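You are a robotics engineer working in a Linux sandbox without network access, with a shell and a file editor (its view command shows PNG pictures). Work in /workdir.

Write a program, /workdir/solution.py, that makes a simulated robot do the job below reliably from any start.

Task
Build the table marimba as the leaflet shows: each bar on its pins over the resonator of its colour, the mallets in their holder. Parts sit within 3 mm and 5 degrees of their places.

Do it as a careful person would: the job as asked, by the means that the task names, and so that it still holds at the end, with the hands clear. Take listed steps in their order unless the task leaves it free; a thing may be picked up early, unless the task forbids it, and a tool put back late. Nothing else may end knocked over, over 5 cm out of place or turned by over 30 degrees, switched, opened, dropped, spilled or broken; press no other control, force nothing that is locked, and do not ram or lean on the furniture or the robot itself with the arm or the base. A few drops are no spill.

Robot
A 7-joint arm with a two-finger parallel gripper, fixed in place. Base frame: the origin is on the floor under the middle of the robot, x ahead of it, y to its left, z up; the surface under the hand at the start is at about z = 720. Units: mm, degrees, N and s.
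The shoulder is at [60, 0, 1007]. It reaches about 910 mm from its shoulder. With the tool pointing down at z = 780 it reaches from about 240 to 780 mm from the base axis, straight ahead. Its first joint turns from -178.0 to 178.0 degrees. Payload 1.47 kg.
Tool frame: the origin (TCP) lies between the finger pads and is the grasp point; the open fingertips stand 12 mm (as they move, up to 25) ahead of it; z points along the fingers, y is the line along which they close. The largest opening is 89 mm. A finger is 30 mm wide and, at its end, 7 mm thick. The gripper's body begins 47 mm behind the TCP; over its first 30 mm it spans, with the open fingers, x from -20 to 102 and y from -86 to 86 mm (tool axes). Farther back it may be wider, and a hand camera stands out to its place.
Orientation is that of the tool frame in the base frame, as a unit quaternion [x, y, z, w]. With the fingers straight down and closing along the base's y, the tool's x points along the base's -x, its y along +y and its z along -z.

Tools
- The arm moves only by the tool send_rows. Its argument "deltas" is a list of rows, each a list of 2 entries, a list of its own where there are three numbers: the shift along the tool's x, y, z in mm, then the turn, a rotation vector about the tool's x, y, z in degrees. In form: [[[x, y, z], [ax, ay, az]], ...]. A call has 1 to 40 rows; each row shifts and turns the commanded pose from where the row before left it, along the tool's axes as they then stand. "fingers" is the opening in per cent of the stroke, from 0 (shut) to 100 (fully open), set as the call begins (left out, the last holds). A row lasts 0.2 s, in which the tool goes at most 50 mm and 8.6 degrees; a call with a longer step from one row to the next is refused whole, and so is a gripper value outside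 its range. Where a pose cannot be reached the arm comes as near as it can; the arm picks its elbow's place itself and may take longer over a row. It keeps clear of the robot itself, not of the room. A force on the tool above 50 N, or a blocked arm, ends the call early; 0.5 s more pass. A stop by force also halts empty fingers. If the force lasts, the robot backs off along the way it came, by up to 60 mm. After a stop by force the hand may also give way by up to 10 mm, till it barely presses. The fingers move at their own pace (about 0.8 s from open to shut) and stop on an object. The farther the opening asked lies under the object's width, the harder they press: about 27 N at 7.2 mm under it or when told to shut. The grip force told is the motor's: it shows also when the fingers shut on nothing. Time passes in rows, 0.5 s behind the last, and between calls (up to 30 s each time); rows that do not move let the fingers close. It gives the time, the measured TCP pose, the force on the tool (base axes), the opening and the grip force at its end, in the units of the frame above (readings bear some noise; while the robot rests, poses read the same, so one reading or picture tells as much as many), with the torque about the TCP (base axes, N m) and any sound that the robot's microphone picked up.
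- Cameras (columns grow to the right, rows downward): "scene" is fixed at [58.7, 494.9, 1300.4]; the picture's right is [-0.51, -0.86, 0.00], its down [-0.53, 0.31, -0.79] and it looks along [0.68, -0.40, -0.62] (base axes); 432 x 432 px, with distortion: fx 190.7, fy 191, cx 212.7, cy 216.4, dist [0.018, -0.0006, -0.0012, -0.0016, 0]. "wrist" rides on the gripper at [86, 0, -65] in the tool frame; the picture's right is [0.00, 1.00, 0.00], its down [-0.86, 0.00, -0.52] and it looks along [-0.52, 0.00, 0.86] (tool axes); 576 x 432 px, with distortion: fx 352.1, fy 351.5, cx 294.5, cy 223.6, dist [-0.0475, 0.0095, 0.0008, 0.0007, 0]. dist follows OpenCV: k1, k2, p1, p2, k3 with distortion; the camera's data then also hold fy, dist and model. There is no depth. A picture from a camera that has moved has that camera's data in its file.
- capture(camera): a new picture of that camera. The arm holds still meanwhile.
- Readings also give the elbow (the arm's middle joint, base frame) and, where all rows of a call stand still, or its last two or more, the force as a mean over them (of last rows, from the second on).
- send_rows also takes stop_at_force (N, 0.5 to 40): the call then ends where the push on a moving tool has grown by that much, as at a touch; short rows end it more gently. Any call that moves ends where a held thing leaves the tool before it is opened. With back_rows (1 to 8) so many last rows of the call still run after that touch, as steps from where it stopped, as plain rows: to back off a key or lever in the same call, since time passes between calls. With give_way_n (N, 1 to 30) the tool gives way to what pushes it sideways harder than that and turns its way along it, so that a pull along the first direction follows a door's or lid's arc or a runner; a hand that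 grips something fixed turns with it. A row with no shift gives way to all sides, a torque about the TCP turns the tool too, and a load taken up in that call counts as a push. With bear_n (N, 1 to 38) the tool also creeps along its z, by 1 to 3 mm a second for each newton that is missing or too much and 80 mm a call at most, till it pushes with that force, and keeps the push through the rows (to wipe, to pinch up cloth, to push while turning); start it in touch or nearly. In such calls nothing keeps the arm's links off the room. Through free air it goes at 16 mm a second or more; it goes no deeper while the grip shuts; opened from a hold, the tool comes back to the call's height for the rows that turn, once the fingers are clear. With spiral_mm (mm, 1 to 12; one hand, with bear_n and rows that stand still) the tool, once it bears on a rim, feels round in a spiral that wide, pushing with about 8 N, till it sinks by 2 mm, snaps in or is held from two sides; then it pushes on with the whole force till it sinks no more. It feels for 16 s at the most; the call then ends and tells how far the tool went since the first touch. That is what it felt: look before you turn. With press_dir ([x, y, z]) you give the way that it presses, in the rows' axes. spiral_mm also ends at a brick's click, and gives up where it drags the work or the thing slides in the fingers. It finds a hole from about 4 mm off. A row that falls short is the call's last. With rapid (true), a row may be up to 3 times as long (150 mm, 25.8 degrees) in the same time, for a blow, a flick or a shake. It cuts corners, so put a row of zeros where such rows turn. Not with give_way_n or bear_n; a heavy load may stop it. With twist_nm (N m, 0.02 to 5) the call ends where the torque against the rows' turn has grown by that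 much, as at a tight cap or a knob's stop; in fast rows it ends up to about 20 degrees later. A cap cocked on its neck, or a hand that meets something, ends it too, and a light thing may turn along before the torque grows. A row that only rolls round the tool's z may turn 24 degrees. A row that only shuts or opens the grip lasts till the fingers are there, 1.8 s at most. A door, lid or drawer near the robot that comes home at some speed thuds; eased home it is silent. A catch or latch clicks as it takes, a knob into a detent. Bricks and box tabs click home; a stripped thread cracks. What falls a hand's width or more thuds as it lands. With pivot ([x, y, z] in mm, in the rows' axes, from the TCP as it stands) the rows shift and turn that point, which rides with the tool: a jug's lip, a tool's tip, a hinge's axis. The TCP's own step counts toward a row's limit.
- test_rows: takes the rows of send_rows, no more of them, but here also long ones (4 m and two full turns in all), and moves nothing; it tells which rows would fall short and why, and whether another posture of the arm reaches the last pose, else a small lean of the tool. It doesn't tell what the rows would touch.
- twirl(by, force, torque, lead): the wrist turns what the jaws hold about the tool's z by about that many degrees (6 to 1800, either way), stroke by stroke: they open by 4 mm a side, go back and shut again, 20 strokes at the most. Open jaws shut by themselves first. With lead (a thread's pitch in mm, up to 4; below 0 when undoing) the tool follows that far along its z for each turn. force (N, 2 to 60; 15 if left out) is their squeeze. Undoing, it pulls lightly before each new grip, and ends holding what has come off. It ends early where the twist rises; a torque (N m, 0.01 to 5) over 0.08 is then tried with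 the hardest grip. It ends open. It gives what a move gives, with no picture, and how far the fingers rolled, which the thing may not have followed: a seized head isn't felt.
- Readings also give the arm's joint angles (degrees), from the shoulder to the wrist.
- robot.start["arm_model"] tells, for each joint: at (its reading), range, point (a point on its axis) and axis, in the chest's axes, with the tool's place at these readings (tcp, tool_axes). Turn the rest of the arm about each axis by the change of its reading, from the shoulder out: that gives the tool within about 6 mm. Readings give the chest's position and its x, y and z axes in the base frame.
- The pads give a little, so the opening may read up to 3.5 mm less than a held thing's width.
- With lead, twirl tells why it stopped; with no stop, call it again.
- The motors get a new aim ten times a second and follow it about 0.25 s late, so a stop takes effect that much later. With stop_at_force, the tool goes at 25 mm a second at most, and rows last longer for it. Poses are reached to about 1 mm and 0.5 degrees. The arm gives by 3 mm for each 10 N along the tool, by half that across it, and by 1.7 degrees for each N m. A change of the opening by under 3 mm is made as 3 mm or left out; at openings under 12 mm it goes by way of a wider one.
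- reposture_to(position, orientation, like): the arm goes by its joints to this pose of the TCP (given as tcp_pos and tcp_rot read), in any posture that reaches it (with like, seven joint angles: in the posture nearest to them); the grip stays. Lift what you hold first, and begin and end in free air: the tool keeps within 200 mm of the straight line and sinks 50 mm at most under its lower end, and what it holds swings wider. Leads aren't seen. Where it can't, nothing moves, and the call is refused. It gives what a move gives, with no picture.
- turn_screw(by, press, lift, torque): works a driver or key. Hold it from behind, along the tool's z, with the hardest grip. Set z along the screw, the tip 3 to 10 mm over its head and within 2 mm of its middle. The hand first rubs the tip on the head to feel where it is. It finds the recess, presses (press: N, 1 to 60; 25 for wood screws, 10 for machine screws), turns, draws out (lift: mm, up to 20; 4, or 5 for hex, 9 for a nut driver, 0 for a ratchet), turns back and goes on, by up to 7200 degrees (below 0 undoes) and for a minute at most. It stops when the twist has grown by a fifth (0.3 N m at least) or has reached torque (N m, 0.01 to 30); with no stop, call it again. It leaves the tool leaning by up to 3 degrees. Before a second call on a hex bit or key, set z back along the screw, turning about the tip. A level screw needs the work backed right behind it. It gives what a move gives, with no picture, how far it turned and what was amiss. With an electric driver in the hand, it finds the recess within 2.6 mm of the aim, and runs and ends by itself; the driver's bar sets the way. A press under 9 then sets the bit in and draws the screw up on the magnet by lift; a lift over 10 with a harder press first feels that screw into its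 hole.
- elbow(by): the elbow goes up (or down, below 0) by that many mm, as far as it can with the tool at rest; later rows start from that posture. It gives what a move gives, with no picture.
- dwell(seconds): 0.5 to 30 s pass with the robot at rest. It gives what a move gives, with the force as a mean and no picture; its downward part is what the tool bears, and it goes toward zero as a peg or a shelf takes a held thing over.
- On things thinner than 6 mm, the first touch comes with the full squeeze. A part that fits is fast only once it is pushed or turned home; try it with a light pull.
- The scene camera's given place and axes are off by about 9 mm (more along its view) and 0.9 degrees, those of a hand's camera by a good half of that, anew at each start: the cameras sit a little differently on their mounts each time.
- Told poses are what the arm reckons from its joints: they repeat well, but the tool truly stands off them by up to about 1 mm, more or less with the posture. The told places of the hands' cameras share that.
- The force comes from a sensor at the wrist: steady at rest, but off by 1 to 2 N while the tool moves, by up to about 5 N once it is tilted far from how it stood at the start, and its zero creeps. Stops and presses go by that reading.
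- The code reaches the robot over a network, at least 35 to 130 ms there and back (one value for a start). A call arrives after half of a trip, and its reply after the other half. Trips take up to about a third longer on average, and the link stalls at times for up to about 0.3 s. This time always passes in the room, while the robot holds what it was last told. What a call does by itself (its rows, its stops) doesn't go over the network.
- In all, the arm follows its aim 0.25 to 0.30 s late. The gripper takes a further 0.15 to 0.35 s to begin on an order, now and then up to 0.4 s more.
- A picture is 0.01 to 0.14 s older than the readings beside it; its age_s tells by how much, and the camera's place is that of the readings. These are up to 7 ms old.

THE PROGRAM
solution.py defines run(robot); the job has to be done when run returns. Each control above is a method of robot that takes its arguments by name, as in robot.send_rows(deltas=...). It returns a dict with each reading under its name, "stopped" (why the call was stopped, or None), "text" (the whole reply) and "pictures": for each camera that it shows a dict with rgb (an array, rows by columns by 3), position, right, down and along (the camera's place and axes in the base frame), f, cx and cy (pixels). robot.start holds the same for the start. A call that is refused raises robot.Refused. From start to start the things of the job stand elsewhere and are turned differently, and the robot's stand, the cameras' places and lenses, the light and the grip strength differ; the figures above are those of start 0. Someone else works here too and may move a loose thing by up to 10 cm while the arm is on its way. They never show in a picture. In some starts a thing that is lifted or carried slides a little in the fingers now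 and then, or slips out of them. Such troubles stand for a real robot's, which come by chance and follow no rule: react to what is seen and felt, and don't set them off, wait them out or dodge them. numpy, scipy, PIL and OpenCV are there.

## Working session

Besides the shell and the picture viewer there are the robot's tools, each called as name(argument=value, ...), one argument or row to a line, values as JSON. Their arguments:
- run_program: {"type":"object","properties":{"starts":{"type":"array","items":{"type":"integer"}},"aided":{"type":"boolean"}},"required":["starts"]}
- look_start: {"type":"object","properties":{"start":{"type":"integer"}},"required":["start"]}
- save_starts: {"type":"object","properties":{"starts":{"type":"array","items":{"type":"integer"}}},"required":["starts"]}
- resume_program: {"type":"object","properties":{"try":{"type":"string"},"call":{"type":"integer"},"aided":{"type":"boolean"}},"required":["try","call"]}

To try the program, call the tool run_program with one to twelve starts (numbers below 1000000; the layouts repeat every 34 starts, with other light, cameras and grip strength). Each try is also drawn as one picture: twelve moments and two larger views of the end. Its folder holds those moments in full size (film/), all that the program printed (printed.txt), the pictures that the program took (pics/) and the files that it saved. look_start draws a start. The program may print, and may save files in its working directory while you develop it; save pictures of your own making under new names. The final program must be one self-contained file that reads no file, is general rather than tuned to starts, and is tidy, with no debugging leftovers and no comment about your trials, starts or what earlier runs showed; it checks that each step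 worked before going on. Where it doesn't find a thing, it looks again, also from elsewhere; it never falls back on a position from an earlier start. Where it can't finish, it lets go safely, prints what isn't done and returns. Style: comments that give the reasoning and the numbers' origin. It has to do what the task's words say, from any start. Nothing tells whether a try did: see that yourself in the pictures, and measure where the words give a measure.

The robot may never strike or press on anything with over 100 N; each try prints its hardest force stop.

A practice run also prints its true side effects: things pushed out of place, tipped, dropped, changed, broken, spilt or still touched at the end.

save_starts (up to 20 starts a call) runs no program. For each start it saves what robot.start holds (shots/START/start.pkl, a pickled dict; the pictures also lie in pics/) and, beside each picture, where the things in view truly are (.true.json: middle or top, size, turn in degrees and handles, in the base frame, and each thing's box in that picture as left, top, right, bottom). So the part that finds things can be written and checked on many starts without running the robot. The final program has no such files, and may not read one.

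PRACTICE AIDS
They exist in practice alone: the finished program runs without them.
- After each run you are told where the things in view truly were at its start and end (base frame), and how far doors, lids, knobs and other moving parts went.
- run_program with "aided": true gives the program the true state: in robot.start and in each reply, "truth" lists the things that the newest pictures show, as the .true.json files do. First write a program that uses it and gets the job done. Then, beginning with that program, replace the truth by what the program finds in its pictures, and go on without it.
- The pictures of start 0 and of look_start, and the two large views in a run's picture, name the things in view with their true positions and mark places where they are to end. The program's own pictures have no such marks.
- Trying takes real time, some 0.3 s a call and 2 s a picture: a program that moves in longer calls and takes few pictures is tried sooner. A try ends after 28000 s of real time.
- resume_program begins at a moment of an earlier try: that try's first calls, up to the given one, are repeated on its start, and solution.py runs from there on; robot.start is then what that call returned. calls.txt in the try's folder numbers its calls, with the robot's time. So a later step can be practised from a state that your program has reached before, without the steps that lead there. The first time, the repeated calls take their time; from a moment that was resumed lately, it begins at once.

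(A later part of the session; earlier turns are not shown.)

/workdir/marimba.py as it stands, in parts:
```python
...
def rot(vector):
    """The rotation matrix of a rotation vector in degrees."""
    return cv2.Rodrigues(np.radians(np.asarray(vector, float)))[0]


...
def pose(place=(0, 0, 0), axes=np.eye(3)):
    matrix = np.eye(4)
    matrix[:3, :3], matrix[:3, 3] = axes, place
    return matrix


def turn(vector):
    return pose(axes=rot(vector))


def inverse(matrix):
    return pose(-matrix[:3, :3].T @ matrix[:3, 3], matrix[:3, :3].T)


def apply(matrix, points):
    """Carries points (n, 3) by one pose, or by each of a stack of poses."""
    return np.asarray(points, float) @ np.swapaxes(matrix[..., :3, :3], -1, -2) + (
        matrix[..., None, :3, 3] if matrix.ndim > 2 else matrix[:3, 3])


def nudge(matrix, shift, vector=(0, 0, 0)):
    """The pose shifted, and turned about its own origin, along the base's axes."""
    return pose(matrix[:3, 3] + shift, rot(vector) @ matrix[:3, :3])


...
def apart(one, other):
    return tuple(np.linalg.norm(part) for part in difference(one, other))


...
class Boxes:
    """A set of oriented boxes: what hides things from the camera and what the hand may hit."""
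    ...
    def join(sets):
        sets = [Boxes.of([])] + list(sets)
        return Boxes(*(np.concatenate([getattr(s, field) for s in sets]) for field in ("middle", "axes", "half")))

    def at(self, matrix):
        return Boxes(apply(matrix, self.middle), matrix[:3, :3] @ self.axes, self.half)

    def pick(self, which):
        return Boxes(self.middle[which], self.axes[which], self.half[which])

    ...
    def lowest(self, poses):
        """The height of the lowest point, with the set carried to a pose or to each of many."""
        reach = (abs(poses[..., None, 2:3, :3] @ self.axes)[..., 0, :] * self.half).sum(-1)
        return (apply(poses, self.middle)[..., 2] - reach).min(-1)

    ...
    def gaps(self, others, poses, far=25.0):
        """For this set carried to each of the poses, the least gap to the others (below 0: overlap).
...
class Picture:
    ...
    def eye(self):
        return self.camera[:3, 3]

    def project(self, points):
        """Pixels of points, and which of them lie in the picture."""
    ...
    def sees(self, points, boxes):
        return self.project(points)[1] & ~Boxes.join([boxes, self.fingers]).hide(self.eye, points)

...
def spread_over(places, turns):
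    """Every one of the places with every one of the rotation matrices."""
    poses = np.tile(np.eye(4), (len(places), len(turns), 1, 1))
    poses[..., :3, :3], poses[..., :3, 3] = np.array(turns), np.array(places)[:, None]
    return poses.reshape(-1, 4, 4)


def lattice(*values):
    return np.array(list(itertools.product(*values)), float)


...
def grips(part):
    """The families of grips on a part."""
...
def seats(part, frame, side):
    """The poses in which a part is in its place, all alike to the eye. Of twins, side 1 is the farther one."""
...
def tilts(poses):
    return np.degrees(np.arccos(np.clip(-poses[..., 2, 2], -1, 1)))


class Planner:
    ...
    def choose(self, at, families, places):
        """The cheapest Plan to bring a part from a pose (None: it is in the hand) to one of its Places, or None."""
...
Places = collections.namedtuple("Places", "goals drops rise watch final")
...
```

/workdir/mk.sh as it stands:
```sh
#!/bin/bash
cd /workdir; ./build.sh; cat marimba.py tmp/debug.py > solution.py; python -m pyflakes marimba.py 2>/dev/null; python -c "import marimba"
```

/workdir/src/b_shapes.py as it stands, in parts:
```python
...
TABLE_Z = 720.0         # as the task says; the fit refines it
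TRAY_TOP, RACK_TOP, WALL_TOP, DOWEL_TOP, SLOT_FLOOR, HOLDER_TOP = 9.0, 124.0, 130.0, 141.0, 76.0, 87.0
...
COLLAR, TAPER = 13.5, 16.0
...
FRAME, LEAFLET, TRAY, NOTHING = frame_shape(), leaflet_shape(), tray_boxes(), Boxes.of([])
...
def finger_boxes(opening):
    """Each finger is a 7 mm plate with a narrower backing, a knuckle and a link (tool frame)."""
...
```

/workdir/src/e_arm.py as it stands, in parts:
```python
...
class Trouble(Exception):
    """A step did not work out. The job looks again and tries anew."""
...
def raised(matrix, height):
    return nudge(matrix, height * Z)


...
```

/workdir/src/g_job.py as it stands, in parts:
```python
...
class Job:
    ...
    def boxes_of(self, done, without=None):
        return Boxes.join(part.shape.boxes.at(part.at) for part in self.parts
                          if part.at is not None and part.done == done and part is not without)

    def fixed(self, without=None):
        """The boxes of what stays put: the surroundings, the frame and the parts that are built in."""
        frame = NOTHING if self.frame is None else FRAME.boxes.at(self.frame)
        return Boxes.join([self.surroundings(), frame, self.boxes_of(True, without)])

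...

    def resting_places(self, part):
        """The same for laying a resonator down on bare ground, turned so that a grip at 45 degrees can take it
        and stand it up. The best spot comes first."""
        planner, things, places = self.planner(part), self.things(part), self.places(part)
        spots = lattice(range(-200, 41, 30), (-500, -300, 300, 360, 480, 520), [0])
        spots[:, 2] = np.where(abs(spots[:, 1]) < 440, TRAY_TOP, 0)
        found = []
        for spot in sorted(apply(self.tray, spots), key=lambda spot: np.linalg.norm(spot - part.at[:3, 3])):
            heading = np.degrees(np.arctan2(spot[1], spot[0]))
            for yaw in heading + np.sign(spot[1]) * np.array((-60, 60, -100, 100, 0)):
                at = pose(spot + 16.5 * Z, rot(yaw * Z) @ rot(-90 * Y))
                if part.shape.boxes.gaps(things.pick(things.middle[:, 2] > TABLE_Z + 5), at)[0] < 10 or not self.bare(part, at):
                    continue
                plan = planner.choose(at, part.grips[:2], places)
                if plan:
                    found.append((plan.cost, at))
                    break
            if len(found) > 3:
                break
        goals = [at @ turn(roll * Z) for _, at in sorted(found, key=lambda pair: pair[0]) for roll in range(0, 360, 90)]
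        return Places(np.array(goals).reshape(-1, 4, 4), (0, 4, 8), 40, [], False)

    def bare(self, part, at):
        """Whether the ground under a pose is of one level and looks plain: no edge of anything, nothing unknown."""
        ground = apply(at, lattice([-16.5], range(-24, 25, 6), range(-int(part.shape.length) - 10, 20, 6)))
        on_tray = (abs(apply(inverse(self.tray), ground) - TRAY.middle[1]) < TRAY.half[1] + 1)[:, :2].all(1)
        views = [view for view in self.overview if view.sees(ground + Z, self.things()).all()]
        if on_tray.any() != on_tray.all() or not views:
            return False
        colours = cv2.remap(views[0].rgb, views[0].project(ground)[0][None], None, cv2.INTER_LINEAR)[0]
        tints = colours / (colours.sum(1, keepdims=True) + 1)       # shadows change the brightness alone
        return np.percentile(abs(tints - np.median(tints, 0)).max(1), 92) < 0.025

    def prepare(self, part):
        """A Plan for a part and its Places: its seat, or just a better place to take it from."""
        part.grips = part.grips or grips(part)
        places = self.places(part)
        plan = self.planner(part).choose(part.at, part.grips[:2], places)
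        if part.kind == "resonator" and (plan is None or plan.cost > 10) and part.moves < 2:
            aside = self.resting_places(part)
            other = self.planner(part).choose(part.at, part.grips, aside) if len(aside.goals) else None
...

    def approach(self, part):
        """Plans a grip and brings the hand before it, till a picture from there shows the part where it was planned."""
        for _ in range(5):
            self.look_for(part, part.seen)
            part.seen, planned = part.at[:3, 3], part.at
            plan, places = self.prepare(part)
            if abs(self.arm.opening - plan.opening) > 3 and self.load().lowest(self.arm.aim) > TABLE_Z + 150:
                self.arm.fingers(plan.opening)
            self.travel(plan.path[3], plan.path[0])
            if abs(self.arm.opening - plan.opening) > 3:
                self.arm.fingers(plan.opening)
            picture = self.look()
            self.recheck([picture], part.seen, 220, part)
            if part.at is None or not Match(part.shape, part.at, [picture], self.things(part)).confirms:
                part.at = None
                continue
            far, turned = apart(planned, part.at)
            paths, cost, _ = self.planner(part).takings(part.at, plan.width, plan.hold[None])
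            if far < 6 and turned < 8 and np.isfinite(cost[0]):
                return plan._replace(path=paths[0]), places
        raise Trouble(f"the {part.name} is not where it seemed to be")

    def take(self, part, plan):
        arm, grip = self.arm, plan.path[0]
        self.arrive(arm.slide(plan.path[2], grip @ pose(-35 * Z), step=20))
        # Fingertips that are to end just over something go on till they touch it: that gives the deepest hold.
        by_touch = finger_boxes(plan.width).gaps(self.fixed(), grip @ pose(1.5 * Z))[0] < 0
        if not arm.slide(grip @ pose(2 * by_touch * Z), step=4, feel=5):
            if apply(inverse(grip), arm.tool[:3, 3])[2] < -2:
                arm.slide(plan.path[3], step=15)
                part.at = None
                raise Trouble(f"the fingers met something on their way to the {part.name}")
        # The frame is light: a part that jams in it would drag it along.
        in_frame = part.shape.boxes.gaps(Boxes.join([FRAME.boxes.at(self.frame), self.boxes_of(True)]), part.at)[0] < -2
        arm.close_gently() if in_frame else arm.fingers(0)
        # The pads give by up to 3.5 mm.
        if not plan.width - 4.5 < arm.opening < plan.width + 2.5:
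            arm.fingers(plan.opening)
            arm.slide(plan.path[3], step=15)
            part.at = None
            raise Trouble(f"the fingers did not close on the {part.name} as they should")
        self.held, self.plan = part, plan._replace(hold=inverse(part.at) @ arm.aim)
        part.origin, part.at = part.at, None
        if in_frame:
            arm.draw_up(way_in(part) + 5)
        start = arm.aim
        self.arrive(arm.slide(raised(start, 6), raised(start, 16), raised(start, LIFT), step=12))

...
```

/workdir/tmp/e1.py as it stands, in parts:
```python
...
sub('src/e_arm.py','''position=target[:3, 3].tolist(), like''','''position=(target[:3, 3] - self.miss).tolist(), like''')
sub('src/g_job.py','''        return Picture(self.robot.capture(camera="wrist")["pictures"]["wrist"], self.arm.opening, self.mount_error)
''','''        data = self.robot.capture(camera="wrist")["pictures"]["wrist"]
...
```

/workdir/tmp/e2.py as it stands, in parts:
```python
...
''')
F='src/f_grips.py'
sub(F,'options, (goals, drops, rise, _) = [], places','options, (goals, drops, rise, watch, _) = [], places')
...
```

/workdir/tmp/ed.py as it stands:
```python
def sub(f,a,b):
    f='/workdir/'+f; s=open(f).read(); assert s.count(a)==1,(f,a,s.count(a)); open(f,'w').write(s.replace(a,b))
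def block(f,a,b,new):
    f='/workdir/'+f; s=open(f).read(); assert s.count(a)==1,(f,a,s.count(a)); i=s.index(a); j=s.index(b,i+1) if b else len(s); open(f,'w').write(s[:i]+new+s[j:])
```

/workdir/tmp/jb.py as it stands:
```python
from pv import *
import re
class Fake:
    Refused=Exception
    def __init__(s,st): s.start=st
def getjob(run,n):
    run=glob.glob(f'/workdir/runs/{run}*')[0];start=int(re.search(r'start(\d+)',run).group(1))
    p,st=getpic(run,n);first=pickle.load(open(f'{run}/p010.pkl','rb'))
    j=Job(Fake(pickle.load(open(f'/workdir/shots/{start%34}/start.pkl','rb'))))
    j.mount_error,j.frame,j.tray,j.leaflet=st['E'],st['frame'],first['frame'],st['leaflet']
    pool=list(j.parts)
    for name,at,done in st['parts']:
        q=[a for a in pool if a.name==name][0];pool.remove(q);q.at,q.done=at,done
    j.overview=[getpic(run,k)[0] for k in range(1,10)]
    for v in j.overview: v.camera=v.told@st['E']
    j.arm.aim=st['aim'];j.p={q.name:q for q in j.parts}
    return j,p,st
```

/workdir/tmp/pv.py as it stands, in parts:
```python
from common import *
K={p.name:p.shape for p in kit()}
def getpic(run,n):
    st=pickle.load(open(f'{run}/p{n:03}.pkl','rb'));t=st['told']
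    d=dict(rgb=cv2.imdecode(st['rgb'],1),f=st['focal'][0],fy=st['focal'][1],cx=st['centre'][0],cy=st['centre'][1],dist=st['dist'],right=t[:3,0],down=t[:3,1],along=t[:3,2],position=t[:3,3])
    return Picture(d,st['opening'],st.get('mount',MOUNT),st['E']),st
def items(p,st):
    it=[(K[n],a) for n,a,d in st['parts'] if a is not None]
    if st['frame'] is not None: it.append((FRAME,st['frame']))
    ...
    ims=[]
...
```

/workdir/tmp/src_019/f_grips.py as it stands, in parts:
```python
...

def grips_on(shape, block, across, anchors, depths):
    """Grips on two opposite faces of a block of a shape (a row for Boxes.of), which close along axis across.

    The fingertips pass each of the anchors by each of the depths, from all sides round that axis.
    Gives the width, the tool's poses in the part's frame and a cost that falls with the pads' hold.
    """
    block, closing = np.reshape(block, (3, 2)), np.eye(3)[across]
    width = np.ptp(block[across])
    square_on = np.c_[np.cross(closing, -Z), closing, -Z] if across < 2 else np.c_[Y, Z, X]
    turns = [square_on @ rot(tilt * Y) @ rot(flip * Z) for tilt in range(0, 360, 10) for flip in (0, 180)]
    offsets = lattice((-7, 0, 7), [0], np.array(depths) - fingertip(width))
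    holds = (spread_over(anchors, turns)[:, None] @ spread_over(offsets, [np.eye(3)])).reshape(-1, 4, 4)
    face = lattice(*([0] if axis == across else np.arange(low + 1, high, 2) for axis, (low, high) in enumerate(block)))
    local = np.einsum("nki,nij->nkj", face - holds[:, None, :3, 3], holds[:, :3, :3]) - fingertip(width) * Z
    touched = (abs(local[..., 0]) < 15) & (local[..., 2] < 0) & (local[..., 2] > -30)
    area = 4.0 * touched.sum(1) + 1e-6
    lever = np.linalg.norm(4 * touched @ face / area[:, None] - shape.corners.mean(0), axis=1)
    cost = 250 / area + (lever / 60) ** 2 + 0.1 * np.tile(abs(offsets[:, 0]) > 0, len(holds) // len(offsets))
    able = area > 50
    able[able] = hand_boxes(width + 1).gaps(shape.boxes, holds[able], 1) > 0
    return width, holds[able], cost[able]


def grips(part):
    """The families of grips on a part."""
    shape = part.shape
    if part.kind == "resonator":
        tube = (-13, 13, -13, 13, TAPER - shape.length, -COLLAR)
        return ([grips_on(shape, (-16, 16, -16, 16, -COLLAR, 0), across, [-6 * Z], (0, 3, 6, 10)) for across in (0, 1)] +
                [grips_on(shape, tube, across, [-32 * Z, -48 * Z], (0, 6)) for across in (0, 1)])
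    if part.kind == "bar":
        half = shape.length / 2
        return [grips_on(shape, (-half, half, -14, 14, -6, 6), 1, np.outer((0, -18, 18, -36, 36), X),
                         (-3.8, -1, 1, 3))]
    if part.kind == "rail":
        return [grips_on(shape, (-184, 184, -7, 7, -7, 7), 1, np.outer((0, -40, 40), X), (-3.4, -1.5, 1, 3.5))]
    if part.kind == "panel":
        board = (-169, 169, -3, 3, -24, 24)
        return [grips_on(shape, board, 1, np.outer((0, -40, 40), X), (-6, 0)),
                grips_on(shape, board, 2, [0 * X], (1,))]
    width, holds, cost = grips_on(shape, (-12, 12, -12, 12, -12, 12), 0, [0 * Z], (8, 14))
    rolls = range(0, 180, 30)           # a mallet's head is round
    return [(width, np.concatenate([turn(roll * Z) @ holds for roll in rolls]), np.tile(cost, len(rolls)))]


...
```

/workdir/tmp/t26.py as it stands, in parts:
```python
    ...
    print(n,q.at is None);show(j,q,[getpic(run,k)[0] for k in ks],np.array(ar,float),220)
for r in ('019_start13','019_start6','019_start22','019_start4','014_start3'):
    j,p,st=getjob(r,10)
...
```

```bash
cd /workdir && export OMP_NUM_THREADS=1 OPENBLAS_NUM_THREADS=1 && cd tmp && python - <<'E'
from ed import *
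block('src/f_grips.py','''        tube = (-13, 13''','''    if part.kind == "bar":''','''        # The first two can stand it up in its hole. The others only get it out of a tight spot: by the tube, or by
        # pinching the collar's 3 mm ledge, for which the fingertips stop 0.6 mm short of the tube, however it is rolled.
        collar, tube = (-16, 16, -16, 16, -COLLAR, 0), (-13, 13, -13, 13, TAPER - shape.length, -COLLAR)
        along = np.outer(np.linspace(-32, TAPER + 4 - shape.length, 3), Z)
        return ([grips_on(shape, collar, across, [-6 * Z], (0, 3, 6, 10)) for across in (0, 1)] +
                [grips_on(shape, tube, across, along, (-7, 0, 6)) for across in (0, 1)] +
                [grips_on(shape, collar, 2, [-COLLAR / 2 * Z], (-13.6, -15.7, -17.3, -18.4, -19), least=10)])
''')
sub('src/f_grips.py','def grips_on(shape, block, across, anchors, depths):','def grips_on(shape, block, across, anchors, depths, least=50):')
sub('src/f_grips.py','able = area > 50','able = area > least')
sub('src/f_grips.py','''from all sides round that axis.
''','''from all sides round that axis, and the
    pads must cover least square mm.
''')
sub('src/g_job.py','''by_touch = finger_boxes(plan.width).gaps(self.fixed(), grip''','''by_touch = finger_boxes(plan.width + 1).gaps(Boxes.join([self.fixed(), part.shape.boxes.at(part.at)]),
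                                                     grip''')
E
sed -n 8,32p ../src/f_grips.py; cd ..; ./mk.sh; cd tmp; grep -n "no room\|cost" ../runs/019_start6/log.txt | sed 's/  */ /g' | cut -c1-120 | head -30;  grep -n "no room\|cost" ../runs/019_start14/log.txt | sed 's/  */ /g' | cut -c1-120 | head -30
```

```text
def grips_on(shape, block, across, anchors, depths, least=50):
    """Grips on two opposite faces of a block of a shape (a row for Boxes.of), which close along axis across.

    The fingertips pass each of the anchors by each of the depths, from all sides round that axis, and the
    pads must cover least square mm.
    Gives the width, the tool's poses in the part's frame and a cost that falls with the pads' hold.
    """
    block, closing = np.reshape(block, (3, 2)), np.eye(3)[across]
    width = np.ptp(block[across])
    square_on = np.c_[np.cross(closing, -Z), closing, -Z] if across < 2 else np.c_[Y, Z, X]
    turns = [square_on @ rot(tilt * Y) @ rot(flip * Z) for tilt in range(0, 360, 10) for flip in (0, 180)]
    offsets = lattice((-7, 0, 7), [0], np.array(depths) - fingertip(width))
    holds = (spread_over(anchors, turns)[:, None] @ spread_over(offsets, [np.eye(3)])).reshape(-1, 4, 4)
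    face = lattice(*([0] if axis == across else np.arange(low + 1, high, 2) for axis, (low, high) in enumerate(block)))
    local = np.einsum("nki,nij->nkj", face - holds[:, None, :3, 3], holds[:, :3, :3]) - fingertip(width) * Z
    touched = (abs(local[..., 0]) < 15) & (local[..., 2] < 0) & (local[..., 2] > -30)
    area = 4.0 * touched.sum(1) + 1e-6
    lever = np.linalg.norm(4 * touched @ face / area[:, None] - shape.corners.mean(0), axis=1)
    cost = 250 / area + (lever / 60) ** 2 + 0.1 * np.tile(abs(offsets[:, 0]) > 0, len(holds) // len(offsets))
    able = area > least
    able[able] = hand_boxes(width + 1).gaps(shape.boxes, holds[able], 1) > 0
    return width, holds[able], cost[able]

12:[27] RED RESONATOR [490. 260. 835.] cost 2.0 w32/46 tilt 0/0 drop 0 final True hold [ 0. 0. 15.92]
21:[78] ORANGE RESONATOR [ 543. -303. 827.] cost 1.9 w32/46 tilt 0/0 drop 0 final True hold [ 0. 0. 15.92]
30:[109] YELLOW RESONATOR [537. 342. 819.] cost 1.8 w32/46 tilt 0/0 drop 0 final True hold [ 0. 0. 15.92]
34:[125] GREEN RESONATOR [ 568. -433. 811.] cost 1.7 w32/46 tilt 0/0 drop 0 final True hold [ 0. 0. 15.92]
38:[127] TEAL RESONATOR [554. 220. 803.] cost 1.6 w32/46 tilt 0/0 drop 0 final True hold [ 0. 0. 15.92]
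48:[154] BLUE RESONATOR [ 490. -350. 795.] cost 1.6 w32/46 tilt 0/0 drop 0 final True hold [ 0. 0. 15.92]
57:[184] PURPLE RESONATOR [490. 314. 787.] cost 1.5 w32/46 tilt 0/0 drop 0 final True hold [ 0. 0. 15.92]
76:[219] ! prepare the hand finds no room to take the yellow resonator
77:[219] ! approach the hand finds no room to take the yellow resonator
78:[219] GREEN RESONATOR [ 568. -433. 811.] cost 1.8 w32/46 tilt 0/0 drop 0 final True hold [ 0. 0. 15.92]
84:[238] GREEN RESONATOR [ 567. -432. 811.] cost 1.8 w32/46 tilt 0/0 drop 0 final True hold [ 0. 0. 15.92]
90:[260] GREEN RESONATOR [ 567. -432. 811.] cost 1.8 w32/46 tilt 0/0 drop 0 final True hold [ 0. 0. 15.92]
96:[282] GREEN RESONATOR [ 567. -432. 811.] cost 1.8 w32/46 tilt 0/0 drop 0 final True hold [ 0. 0. 15.92]
102:[304] GREEN RESONATOR [ 568. -432. 809.] cost 1.8 w32/46 tilt 0/0 drop 0 final True hold [ 0. 0. 15.92]
116:[349] ! prepare the hand finds no room to take the purple resonator
117:[349] ! approach the hand finds no room to take the purple resonator
129:[371] ! prepare the hand finds no room to take the yellow resonator
130:[371] ! approach the hand finds no room to take the yellow resonator
141:[387] ! prepare the hand finds no room to take the purple resonator
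142:[387] ! approach the hand finds no room to take the purple resonator
154:[410] ! prepare the hand finds no room to take the yellow resonator
155:[410] ! approach the hand finds no room to take the yellow resonator
166:[426] ! prepare the hand finds no room to take the purple resonator
167:[426] ! approach the hand finds no room to take the purple resonator
12:[29] ORANGE RESONATOR [ 591. -195. 826.] cost 1.8 w32/46 tilt 0/0 drop 0 final True hold [ 0. 0. 15.92]
21:[77] YELLOW RESONATOR [658. 504. 818.] cost 3.4 w32/46 tilt 20/20 drop 0 final True hold [ 8.52 0. 17.42]
30:[106] GREEN RESONATOR [ 591. -305. 810.] cost 1.8 w32/46 tilt 0/0 drop 0 final True hold [ 0. 0. 15.92]
39:[137] TEAL RESONATOR [591. 305. 802.] cost 1.6 w32/46 tilt 0/0 drop 0 final True hold [ 0. 0. 15.92]
48:[164] BLUE RESONATOR [ 669. -247. 794.] cost 1.5 w32/46 tilt 0/0 drop 0 final True hold [ 0. 0. 15.92]
57:[193] PURPLE RESONATOR [591. 416. 786.] cost 1.5 w32/46 tilt 0/0 drop 0 final True hold [ 0. 0. 15.92]
66:[221] ! prepare the hand finds no room to take the red resonator
67:[221] ! approach the hand finds no room to take the red resonator
80:[242] ! prepare the hand finds no room to take the red resonator
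81:[242] ! approach the hand finds no room to take the red resonator
94:[264] ! prepare the hand finds no room to take the red resonator
95:[264] ! approach the hand finds no room to take the red resonator
108:[285] ! prepare the hand finds no room to take the red resonator
109:[285] ! approach the hand finds no room to take the red resonator
```

```bash
cd /workdir && export OMP_NUM_THREADS=1 OPENBLAS_NUM_THREADS=1 && cd tmp && cat > t27.py <<'E'
from jb import *
import time
for run,pics,name in (('019_start14',(10,27,32),'red resonator'),('019_start6',range(28,62,3),'yellow resonator'),('019_start6',range(45,62,3),'purple resonator')):
    last=None
    for n in pics:
        try: j,p,st=getjob(run,n)
        except Exception as e: continue
        part=j.p[name]
        if part.at is None or part.done or (last is not None and apart(last,part.at)[0]<0.01): continue
        last=part.at
        t=time.time()
        try:
            plan,places=j.prepare(part)
            print(run,n,name,(inverse(j.tray)@last)[:3,3].round(1),last[:3,2].round(2),last[2,:2].round(2),'cost %.1f w %.0f/%.0f tilt %.0f/%.0f'%(plan.cost,plan.width,plan.opening,tilts(plan.path[0]),tilts(plan.goal@plan.hold)),places.final,plan.hold[:3,3].round(1),'%.1fs'%(time.time()-t))
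        except Trouble as e: print(run,n,name,(inverse(j.tray)@last)[:3,3].round(1),last[:3,2].round(2),last[2,:2].round(2),e,'%.1fs'%(time.time()-t))
E
python t27.py
```

```text
019_start14 10 red resonator [ 58.  355.   25.7] [-0.18  0.98  0.04] [-1. -0.] cost 4.0 w 26/33 tilt 18/20 False [-18.1   0.  -78.4] 1.0s
019_start14 27 red resonator [ 57.7 354.4  25.7] [-0.17  0.98  0.04] [-1.  0.] cost 3.0 w 26/33 tilt 18/20 False [-18.1   0.  -78.4] 1.0s
019_start6 28 yellow resonator [ 57.  284.   25.9] [-0.03 -1.    0.05] [-1. -0.] cost 6.0 w 14/28 tilt 3/0 False [-38.9   0.   -6.8] 0.7s
```

```bash
cd /workdir && grep -h "slipped out" runs/0*/printed.txt | sed 's/:.*//' | awk '{print $NF}' | sort | uniq -c; grep -l "panel slipped" runs/0*/printed.txt; ls runs | wc -l; for f in $(grep -l "panel slipped" runs/0*/printed.txt); do echo $f; cat $f | head; done
```

```text
      3 bar
      1 panel
      1 rail
      8 resonator
runs/019_start9/printed.txt
45
runs/019_start9/printed.txt
red resonator: the red resonator slipped out of the fingers
panel: the panel slipped out of the fingers
The marimba is built.
```

```bash
cd /workdir && export OMP_NUM_THREADS=1 OPENBLAS_NUM_THREADS=1 && cd tmp && cat > t28.py <<'E'
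from jb import *
import time
rng=np.random.default_rng(int(sys.argv[1]));kind=sys.argv[2]
res=collections.Counter();bad=[]
G={}
for it in range(int(sys.argv[3])):
    run=rng.choice(['019_start6','019_start7','019_start9','019_start2','019_start12'])
    j,p,st=getjob(run,10)
    order=[q for q in j.parts]
    cands=[q for q in j.parts if q.kind==kind and q.at is not None]
    part=cands[rng.integers(len(cands))]
    for q in order:
        if q is part or (q.kind==kind and rng.random()<0.5): 
            if q is part and kind in('panel',): break
            if q is part: continue
        elif order.index(q)>=min(order.index(c) for c in cands): continue
        side=1 if not any(o.name==q.name and o.done for o in order) else -1
        q.at=seats(q,j.frame,side)[0];q.done=True
    things=j.things(part);obst=things.pick(things.middle[:,2]+things.half[:,2]>TABLE_Z+10.5)
    home=part.at[:3,3].copy()
    for k in range(500):
        xy=home[:2]+rng.normal(size=2)*60
        loc=apply(inverse(j.tray),np.r_[xy,TABLE_Z]);floor=9 if (-230<loc[0]<110 and -450<loc[1]<440) else 0
        yaw=rng.uniform(0,360)
        R=rot(yaw*Z)@{'resonator':rot(-88*Y),'bar':np.eye(3),'mallet':rot(-86.5*Y),'rail':np.eye(3)}[kind]
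        at=pose(np.r_[xy,0],R);at=at@pose(-part.shape.corners.mean(0));at[2,3]+=TABLE_Z+floor-part.shape.boxes.lowest(at)
        if part.shape.boxes.gaps(obst,at)[0]>0 and part.shape.boxes.gaps(things,raised(at,.5))[0]>0: break
    else: continue
    if rng.random()<0.5:
        d=rot(rng.uniform(0,360)*Z)@X
        for k in range(30):
            n=nudge(at,d)
            if part.shape.boxes.gaps(things,raised(n,.5))[0]<=0: break
            at=n
    part.at=at;part.grips=G.setdefault(part.name,None) or grips(part);G[part.name]=part.grips
    try:
        plan,places=j.prepare(part);res[(round(plan.width),places.final)]+=1
    except Trouble:
        res['none']+=1;print(run,part.name,(inverse(j.tray)@at)[:3,3].round(),at[:3,2 if kind in('resonator','mallet') else 0].round(2),'gapfixed %.1f loose %.1f'%(part.shape.boxes.gaps(obst,at)[0],part.shape.boxes.gaps(j.boxes_of(False,part),at)[0]),flush=True)
print(kind,res)
E
(python t28.py 0 resonator 120 > a.txt; python t28.py 0 mallet 40 >> a.txt) & (python t28.py 1 bar 120 > b.txt;  python t28.py 1 rail 30 >> b.txt); wait; cat a.txt b.txt
```

```text
019_start12 teal resonator [ 52. 207.  26.] [-0.71 -0.7   0.03] gapfixed 2.9 loose 25.0
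019_start9 teal resonator [157. 365.  25.] [1.   0.08 0.03] gapfixed 25.0 loose 25.0
019_start9 purple resonator [125. 393.  25.] [0.99 0.13 0.03] gapfixed 25.0 loose 25.0
019_start9 yellow resonator [132. 401.  25.] [0.8  0.59 0.03] gapfixed 11.2 loose 11.2
019_start7 yellow resonator [ 97. 500.  16.] [0.87 0.48 0.03] gapfixed 25.0 loose 25.0
019_start12 teal resonator [-42. 144.  26.] [0.35 0.94 0.03] gapfixed 14.3 loose 25.0
019_start12 blue resonator [ 194. -397.   17.] [ 1.   -0.08  0.03] gapfixed 25.0 loose 25.0
019_start7 yellow resonator [ 39. 395.  25.] [-1.    0.07  0.03] gapfixed 0.3 loose 12.9
019_start12 orange resonator [ -17. -238.   26.] [ 0.03 -1.    0.03] gapfixed 0.2 loose 25.0
019_start12 orange resonator [ -36. -144.   26.] [-0.42  0.91  0.03] gapfixed 4.1 loose 25.0
019_start7 purple resonator [118. 490.  16.] [0.33 0.94 0.03] gapfixed 25.0 loose 25.0
019_start2 red resonator [255. 219.  17.] [0.98 0.22 0.03] gapfixed 11.1 loose 25.0
019_start9 yellow resonator [136. 407.  25.] [0.61 0.79 0.03] gapfixed 14.2 loose 14.2
019_start2 green resonator [  34. -511.   17.] [ 0.95 -0.31  0.03] gapfixed 25.0 loose 25.0
019_start7 red resonator [  1. 174.  25.] [-0.83 -0.56  0.03] gapfixed 4.1 loose 25.0
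019_start9 yellow resonator [165. 350.  25.] [ 0.99 -0.16  0.03] gapfixed 25.0 loose 25.0
019_start9 purple resonator [161. 427.  25.] [0.86 0.52 0.03] gapfixed 25.0 loose 25.0
019_start12 green resonator [  51. -217.   26.] [ 0.79 -0.61  0.03] gapfixed 9.2 loose 25.0
019_start2 yellow resonator [131. 411.  26.] [0.99 0.17 0.03] gapfixed 5.6 loose 25.0
019_start7 purple resonator [ 86. 448.  25.] [0.72 0.69 0.03] gapfixed 4.7 loose 15.9
019_start12 blue resonator [  61. -425.   26.] [-0.65  0.76  0.03] gapfixed 18.2 loose 25.0
019_start12 purple resonator [137. 466.  17.] [ 0.89 -0.46  0.03] gapfixed 25.0 loose 25.0
019_start2 blue resonator [  97. -427.   26.] [-0.42 -0.91  0.03] gapfixed 25.0 loose 25.0
019_start9 yellow resonator [ 99. 455.  25.] [-0.08  1.    0.03] gapfixed 25.0 loose 25.0
019_start12 teal resonator [44. 66. 26.] [ 0.98 -0.19  0.03] gapfixed 25.0 loose 25.0
resonator Counter({(26, False): 55, 'none': 25, (14, False): 16, (32, False): 10, (32, True): 9})
019_start12 mallet [ -48. -584.   12.] [-0.98 -0.21  0.06] gapfixed 25.0 loose 25.0
019_start12 mallet [  28. -511.   12.] [0.69 0.72 0.06] gapfixed 25.0 loose 25.0
019_start9 mallet [ 167. -436.   20.] [0.97 0.24 0.06] gapfixed 24.3 loose 25.0
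019_start2 mallet [-105. -371.   21.] [0.19 0.98 0.06] gapfixed 1.3 loose 25.0
019_start6 mallet [ -38. -596.   11.] [-0.63 -0.77  0.06] gapfixed 25.0 loose 25.0
019_start9 mallet [  64. -469.   20.] [-0.58 -0.81  0.06] gapfixed 25.0 loose 25.0
019_start2 mallet [ -93. -405.   21.] [ 0.04 -1.    0.06] gapfixed 0.4 loose 25.0
019_start6 mallet [  91. -503.   11.] [ 0.99 -0.15  0.06] gapfixed 25.0 loose 25.0
019_start9 mallet [  34. -458.   20.] [-0.76 -0.64  0.06] gapfixed 2.8 loose 18.9
019_start2 mallet [ 201. -484.   12.] [0.72 0.69 0.06] gapfixed 25.0 loose 25.0
019_start9 mallet [ 118. -375.   20.] [0.69 0.72 0.06] gapfixed 14.4 loose 25.0
019_start6 mallet [  84. -627.   11.] [ 0.91 -0.41  0.06] gapfixed 25.0 loose 25.0
019_start9 mallet [ -11. -463.   20.] [-0.95 -0.3   0.06] gapfixed 4.6 loose 25.0
019_start9 mallet [ 148. -351.   20.] [0.41 0.91 0.06] gapfixed 25.0 loose 25.0
019_start2 mallet [ -63. -398.   21.] [0.94 0.34 0.06] gapfixed 6.0 loose 25.0
019_start6 mallet [ 170. -535.   11.] [ 0.39 -0.92  0.06] gapfixed 25.0 loose 25.0
019_start9 mallet [  13. -462.   20.] [-0.9  -0.43  0.06] gapfixed 5.9 loose 25.0
019_start9 mallet [ 152. -439.   20.] [0.82 0.57 0.06] gapfixed 25.0 loose 25.0
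019_start12 mallet [ -35. -541.   12.] [-0.86 -0.51  0.06] gapfixed 25.0 loose 25.0
019_start2 mallet [ -34. -518.   12.] [ 0.95 -0.29  0.06] gapfixed 25.0 loose 25.0
019_start2 mallet [ -17. -496.   12.] [ 0.97 -0.25  0.06] gapfixed 25.0 loose 25.0
019_start7 mallet [ -35. -521.   11.] [ 0.99 -0.11  0.06] gapfixed 25.0 loose 25.0
019_start9 mallet [ 124. -348.   20.] [0.65 0.76 0.06] gapfixed 7.0 loose 25.0
019_start6 mallet [ 132. -408.   20.] [0.93 0.35 0.06] gapfixed 0.7 loose 25.0
019_start2 mallet [ -26. -311.   21.] [0.4  0.91 0.06] gapfixed 0.0 loose 25.0
mallet Counter({'none': 25, (24, True): 14})
019_start7 red bar [ -15. -215.   15.] [0.45 0.89 0.  ] gapfixed 0.3 loose 0.3
019_start2 orange bar [ -8. 170.  15.] [ 0.79 -0.61  0.  ] gapfixed 4.8 loose 25.0
019_start12 purple bar [-100.   78.   15.] [-0.91  0.42  0.  ] gapfixed 0.2 loose 25.0
019_start7 green bar [ -19. -181.   15.] [-0.04 -1.    0.  ] gapfixed 0.5 loose 25.0
019_start7 red bar [ -20. -228.   15.] [-0.16 -0.99  0.  ] gapfixed 0.5 loose 25.0
bar Counter({(28, True): 63, 'none': 5})
019_start12 rail [-44.  36.  16.] [0.26 0.97 0.  ] gapfixed 2.7 loose 25.0
019_start7 rail [-80. -57.  16.] [0.3  0.95 0.  ] gapfixed 0.1 loose 11.2
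019_start2 rail [-191.  -54.   16.] [ 0.05 -1.    0.  ] gapfixed 0.2 loose 2.2
019_start12 rail [-63. -35.  17.] [-0.48  0.88  0.  ] gapfixed 0.4 loose 25.0
rail Counter({(14, True): 14, 'none': 4})
```

```bash
cd /workdir && export OMP_NUM_THREADS=1 OPENBLAS_NUM_THREADS=1 && cd tmp && python - <<'E'
from ed import *
block('src/g_job.py','    def resting_places(self, part):','    def approach(self, part):','''    def resting_places(self, part):
        """Places for laying a resonator or a mallet down on bare ground near by: first those from which a grip at
        45 degrees can take it and stand it up, then any."""
        planner, things, places = self.planner(part), self.things(part), self.places(part)
        upright = things.pick(things.middle[:, 2] > TABLE_Z + 5)
        spots = lattice(range(-260, 41, 30), (-540, -500, -300, 300, 360, 480, 520), [0])
        spots[:, 2] = np.where((abs(spots - TRAY.middle[1]) < TRAY.half[1])[:, :2].all(1), TRAY_TOP, 0)
        handy, bare = [], []
        for spot in sorted(apply(self.tray, spots), key=lambda spot: np.linalg.norm(spot - part.at[:3, 3])):
            yaws = np.degrees(np.arctan2(spot[1], spot[0])) + np.sign(spot[1]) * np.array((-60, 60, -100, 100, 0, 180))
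            lying = spread_over([spot + (0.7 - part.shape.corners[0, 0]) * Z], [rot(yaw * Z) @ rot(-90 * Y) for yaw in yaws])
            lying = [at for at in lying[part.shape.boxes.gaps(upright, lying) > 10] if self.bare(part, at)]
            bare += lying
            handy += itertools.islice((at for at in lying if planner.choose(at, part.grips[:2], places)), 1)
            if len(handy) > 3:
                break
        rolls = [turn(roll * Z) for roll in range(0, 360, 90)]
        return [Places(np.array([at @ roll for at in poses for roll in rolls]), (0, 4, 8), 40, [], False)
                for poses in (handy, bare) if poses]

    def bare(self, part, at):
        """Whether the ground under a pose is of one level and looks plain: no edge of anything, nothing unknown."""
        ground = apply(at, lattice([part.shape.corners[0, 0]], range(-24, 25, 6), range(-int(part.shape.length) - 10, 20, 6)))
        on_tray = (abs(apply(inverse(self.tray), ground) - TRAY.middle[1]) < TRAY.half[1] + 1)[:, :2].all(1)
        views = [view for view in self.overview if view.sees(ground + Z, self.things()).all()]
        if on_tray.any() != on_tray.all() or not views:
            return False
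        colours = cv2.remap(views[0].rgb, views[0].project(ground)[0][None], None, cv2.INTER_LINEAR)[0]
        tints = colours / (colours.sum(1, keepdims=True) + 1)       # shadows change the brightness alone
        return np.percentile(abs(tints - np.median(tints, 0)).max(1), 92) < 0.025

    def prepare(self, part):
        """A Plan for a part and its Places: its seat, or just a better place to take it from."""
        part.grips = part.grips or grips(part)
        places = self.places(part)
        plan = self.planner(part).choose(part.at, part.grips[:2], places)
        if part.kind in ("resonator", "mallet") and (plan is None or (plan.cost > 10 and not part.moves)):
            for aside in self.resting_places(part) if part.moves < 4 else []:
                other = self.planner(part).choose(part.at, part.grips, aside)
                if other and (plan is None or other.cost < plan.cost - 3):
                    return other, aside
                if plan:
                    break
        if plan is None:
            part.at = None      # it is measured anew before the next go
            raise Trouble(f"the hand finds no room to take the {part.name}")
        return plan, places

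''')
s=open('t28.py').read()
s=s.replace("plan,places=j.prepare(part);res[(round(plan.width),places.final)]+=1","""seq=();t=time.time()
        while True:
            plan,places=j.prepare(part);seq+=(round(plan.width),)
            if places.final: break
            part.at=plan.goal;part.moves+=1
        res[seq]+=1;T.append(time.time()-t)""").replace("G={}","G={};T=[]").replace("print(kind,res)","print(kind,res,np.percentile(T,[50,90,100]))").replace("print(run,part.name,","print(seq,run,part.name,'r %.0f'%np.hypot(*at[:2,3]),")
open('t28.py','w').write(s)
E
cd ..; ./mk.sh; cd tmp; python t28.py 0 resonator 120 > a.txt & python t28.py 0 mallet 60 > b.txt; wait; cat a.txt b.txt
```

```text
() 019_start12 teal resonator r 544 [-42. 144.  26.] [0.35 0.94 0.03] gapfixed 14.3 loose 25.0
() 019_start7 yellow resonator r 727 [ 39. 395.  25.] [-1.    0.07  0.03] gapfixed 0.3 loose 12.9
() 019_start12 orange resonator r 621 [ -17. -238.   26.] [ 0.03 -1.    0.03] gapfixed 0.2 loose 25.0
() 019_start12 orange resonator r 567 [ -36. -144.   26.] [-0.42  0.91  0.03] gapfixed 4.1 loose 25.0
() 019_start7 purple resonator r 849 [118. 490.  16.] [0.33 0.94 0.03] gapfixed 25.0 loose 25.0
() 019_start2 red resonator r 862 [255. 219.  17.] [0.98 0.22 0.03] gapfixed 11.1 loose 25.0
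() 019_start2 green resonator r 786 [  34. -511.   17.] [ 0.95 -0.31  0.03] gapfixed 25.0 loose 25.0
() 019_start12 green resonator r 674 [  51. -217.   26.] [ 0.79 -0.61  0.03] gapfixed 9.2 loose 25.0
() 019_start2 yellow resonator r 825 [131. 411.  26.] [0.99 0.17 0.03] gapfixed 5.6 loose 25.0
() 019_start7 purple resonator r 797 [ 86. 448.  25.] [0.72 0.69 0.03] gapfixed 4.7 loose 15.9
() 019_start12 blue resonator r 784 [  61. -425.   26.] [-0.65  0.76  0.03] gapfixed 18.2 loose 25.0
() 019_start12 purple resonator r 832 [137. 466.  17.] [ 0.89 -0.46  0.03] gapfixed 25.0 loose 25.0
() 019_start2 blue resonator r 788 [  97. -427.   26.] [-0.42 -0.91  0.03] gapfixed 25.0 loose 25.0
() 019_start12 teal resonator r 619 [44. 66. 26.] [ 0.98 -0.19  0.03] gapfixed 25.0 loose 25.0
resonator Counter({(26, 32): 55, (14, 32): 16, 'none': 14, (26, 26, 32): 10, (32, 32): 10, (32,): 9, (32, 26, 32): 1}) [1.65 2.71 8.14]
() 019_start12 mallet r 811 [ -48. -584.   12.] [-0.98 -0.21  0.06] gapfixed 25.0 loose 25.0
() 019_start12 mallet r 812 [  28. -511.   12.] [0.69 0.72 0.06] gapfixed 25.0 loose 25.0
() 019_start2 mallet r 589 [-105. -371.   21.] [0.19 0.98 0.06] gapfixed 1.3 loose 25.0
() 019_start9 mallet r 784 [  64. -469.   20.] [-0.58 -0.81  0.06] gapfixed 25.0 loose 25.0
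() 019_start9 mallet r 753 [  34. -458.   20.] [-0.76 -0.64  0.06] gapfixed 2.8 loose 18.9
() 019_start2 mallet r 906 [ 201. -484.   12.] [0.72 0.69 0.06] gapfixed 25.0 loose 25.0
() 019_start9 mallet r 721 [ -11. -463.   20.] [-0.95 -0.3   0.06] gapfixed 4.6 loose 25.0
() 019_start2 mallet r 639 [ -63. -398.   21.] [0.94 0.34 0.06] gapfixed 6.0 loose 25.0
() 019_start9 mallet r 739 [  13. -462.   20.] [-0.9  -0.43  0.06] gapfixed 5.9 loose 25.0
() 019_start12 mallet r 788 [ -35. -541.   12.] [-0.86 -0.51  0.06] gapfixed 25.0 loose 25.0
() 019_start2 mallet r 623 [ -26. -311.   21.] [0.4  0.91 0.06] gapfixed 0.0 loose 25.0
() 019_start9 mallet r 774 [  17. -514.   20.] [-0.79 -0.61  0.06] gapfixed 25.0 loose 25.0
() 019_start9 mallet r 788 [ 120. -385.   20.] [0.68 0.73 0.06] gapfixed 24.7 loose 25.0
() 019_start12 mallet r 774 [  10. -473.   12.] [-0.81  0.58  0.06] gapfixed 17.6 loose 25.0
() 019_start9 mallet r 746 [  14. -471.   20.] [-0.95 -0.32  0.06] gapfixed 15.5 loose 25.0
() 019_start9 mallet r 801 [  62. -500.   20.] [-0.61 -0.79  0.06] gapfixed 25.0 loose 25.0
mallet Counter({(24, 24): 21, (24,): 21, 'none': 16}) [0.46 1.27 1.45]
```

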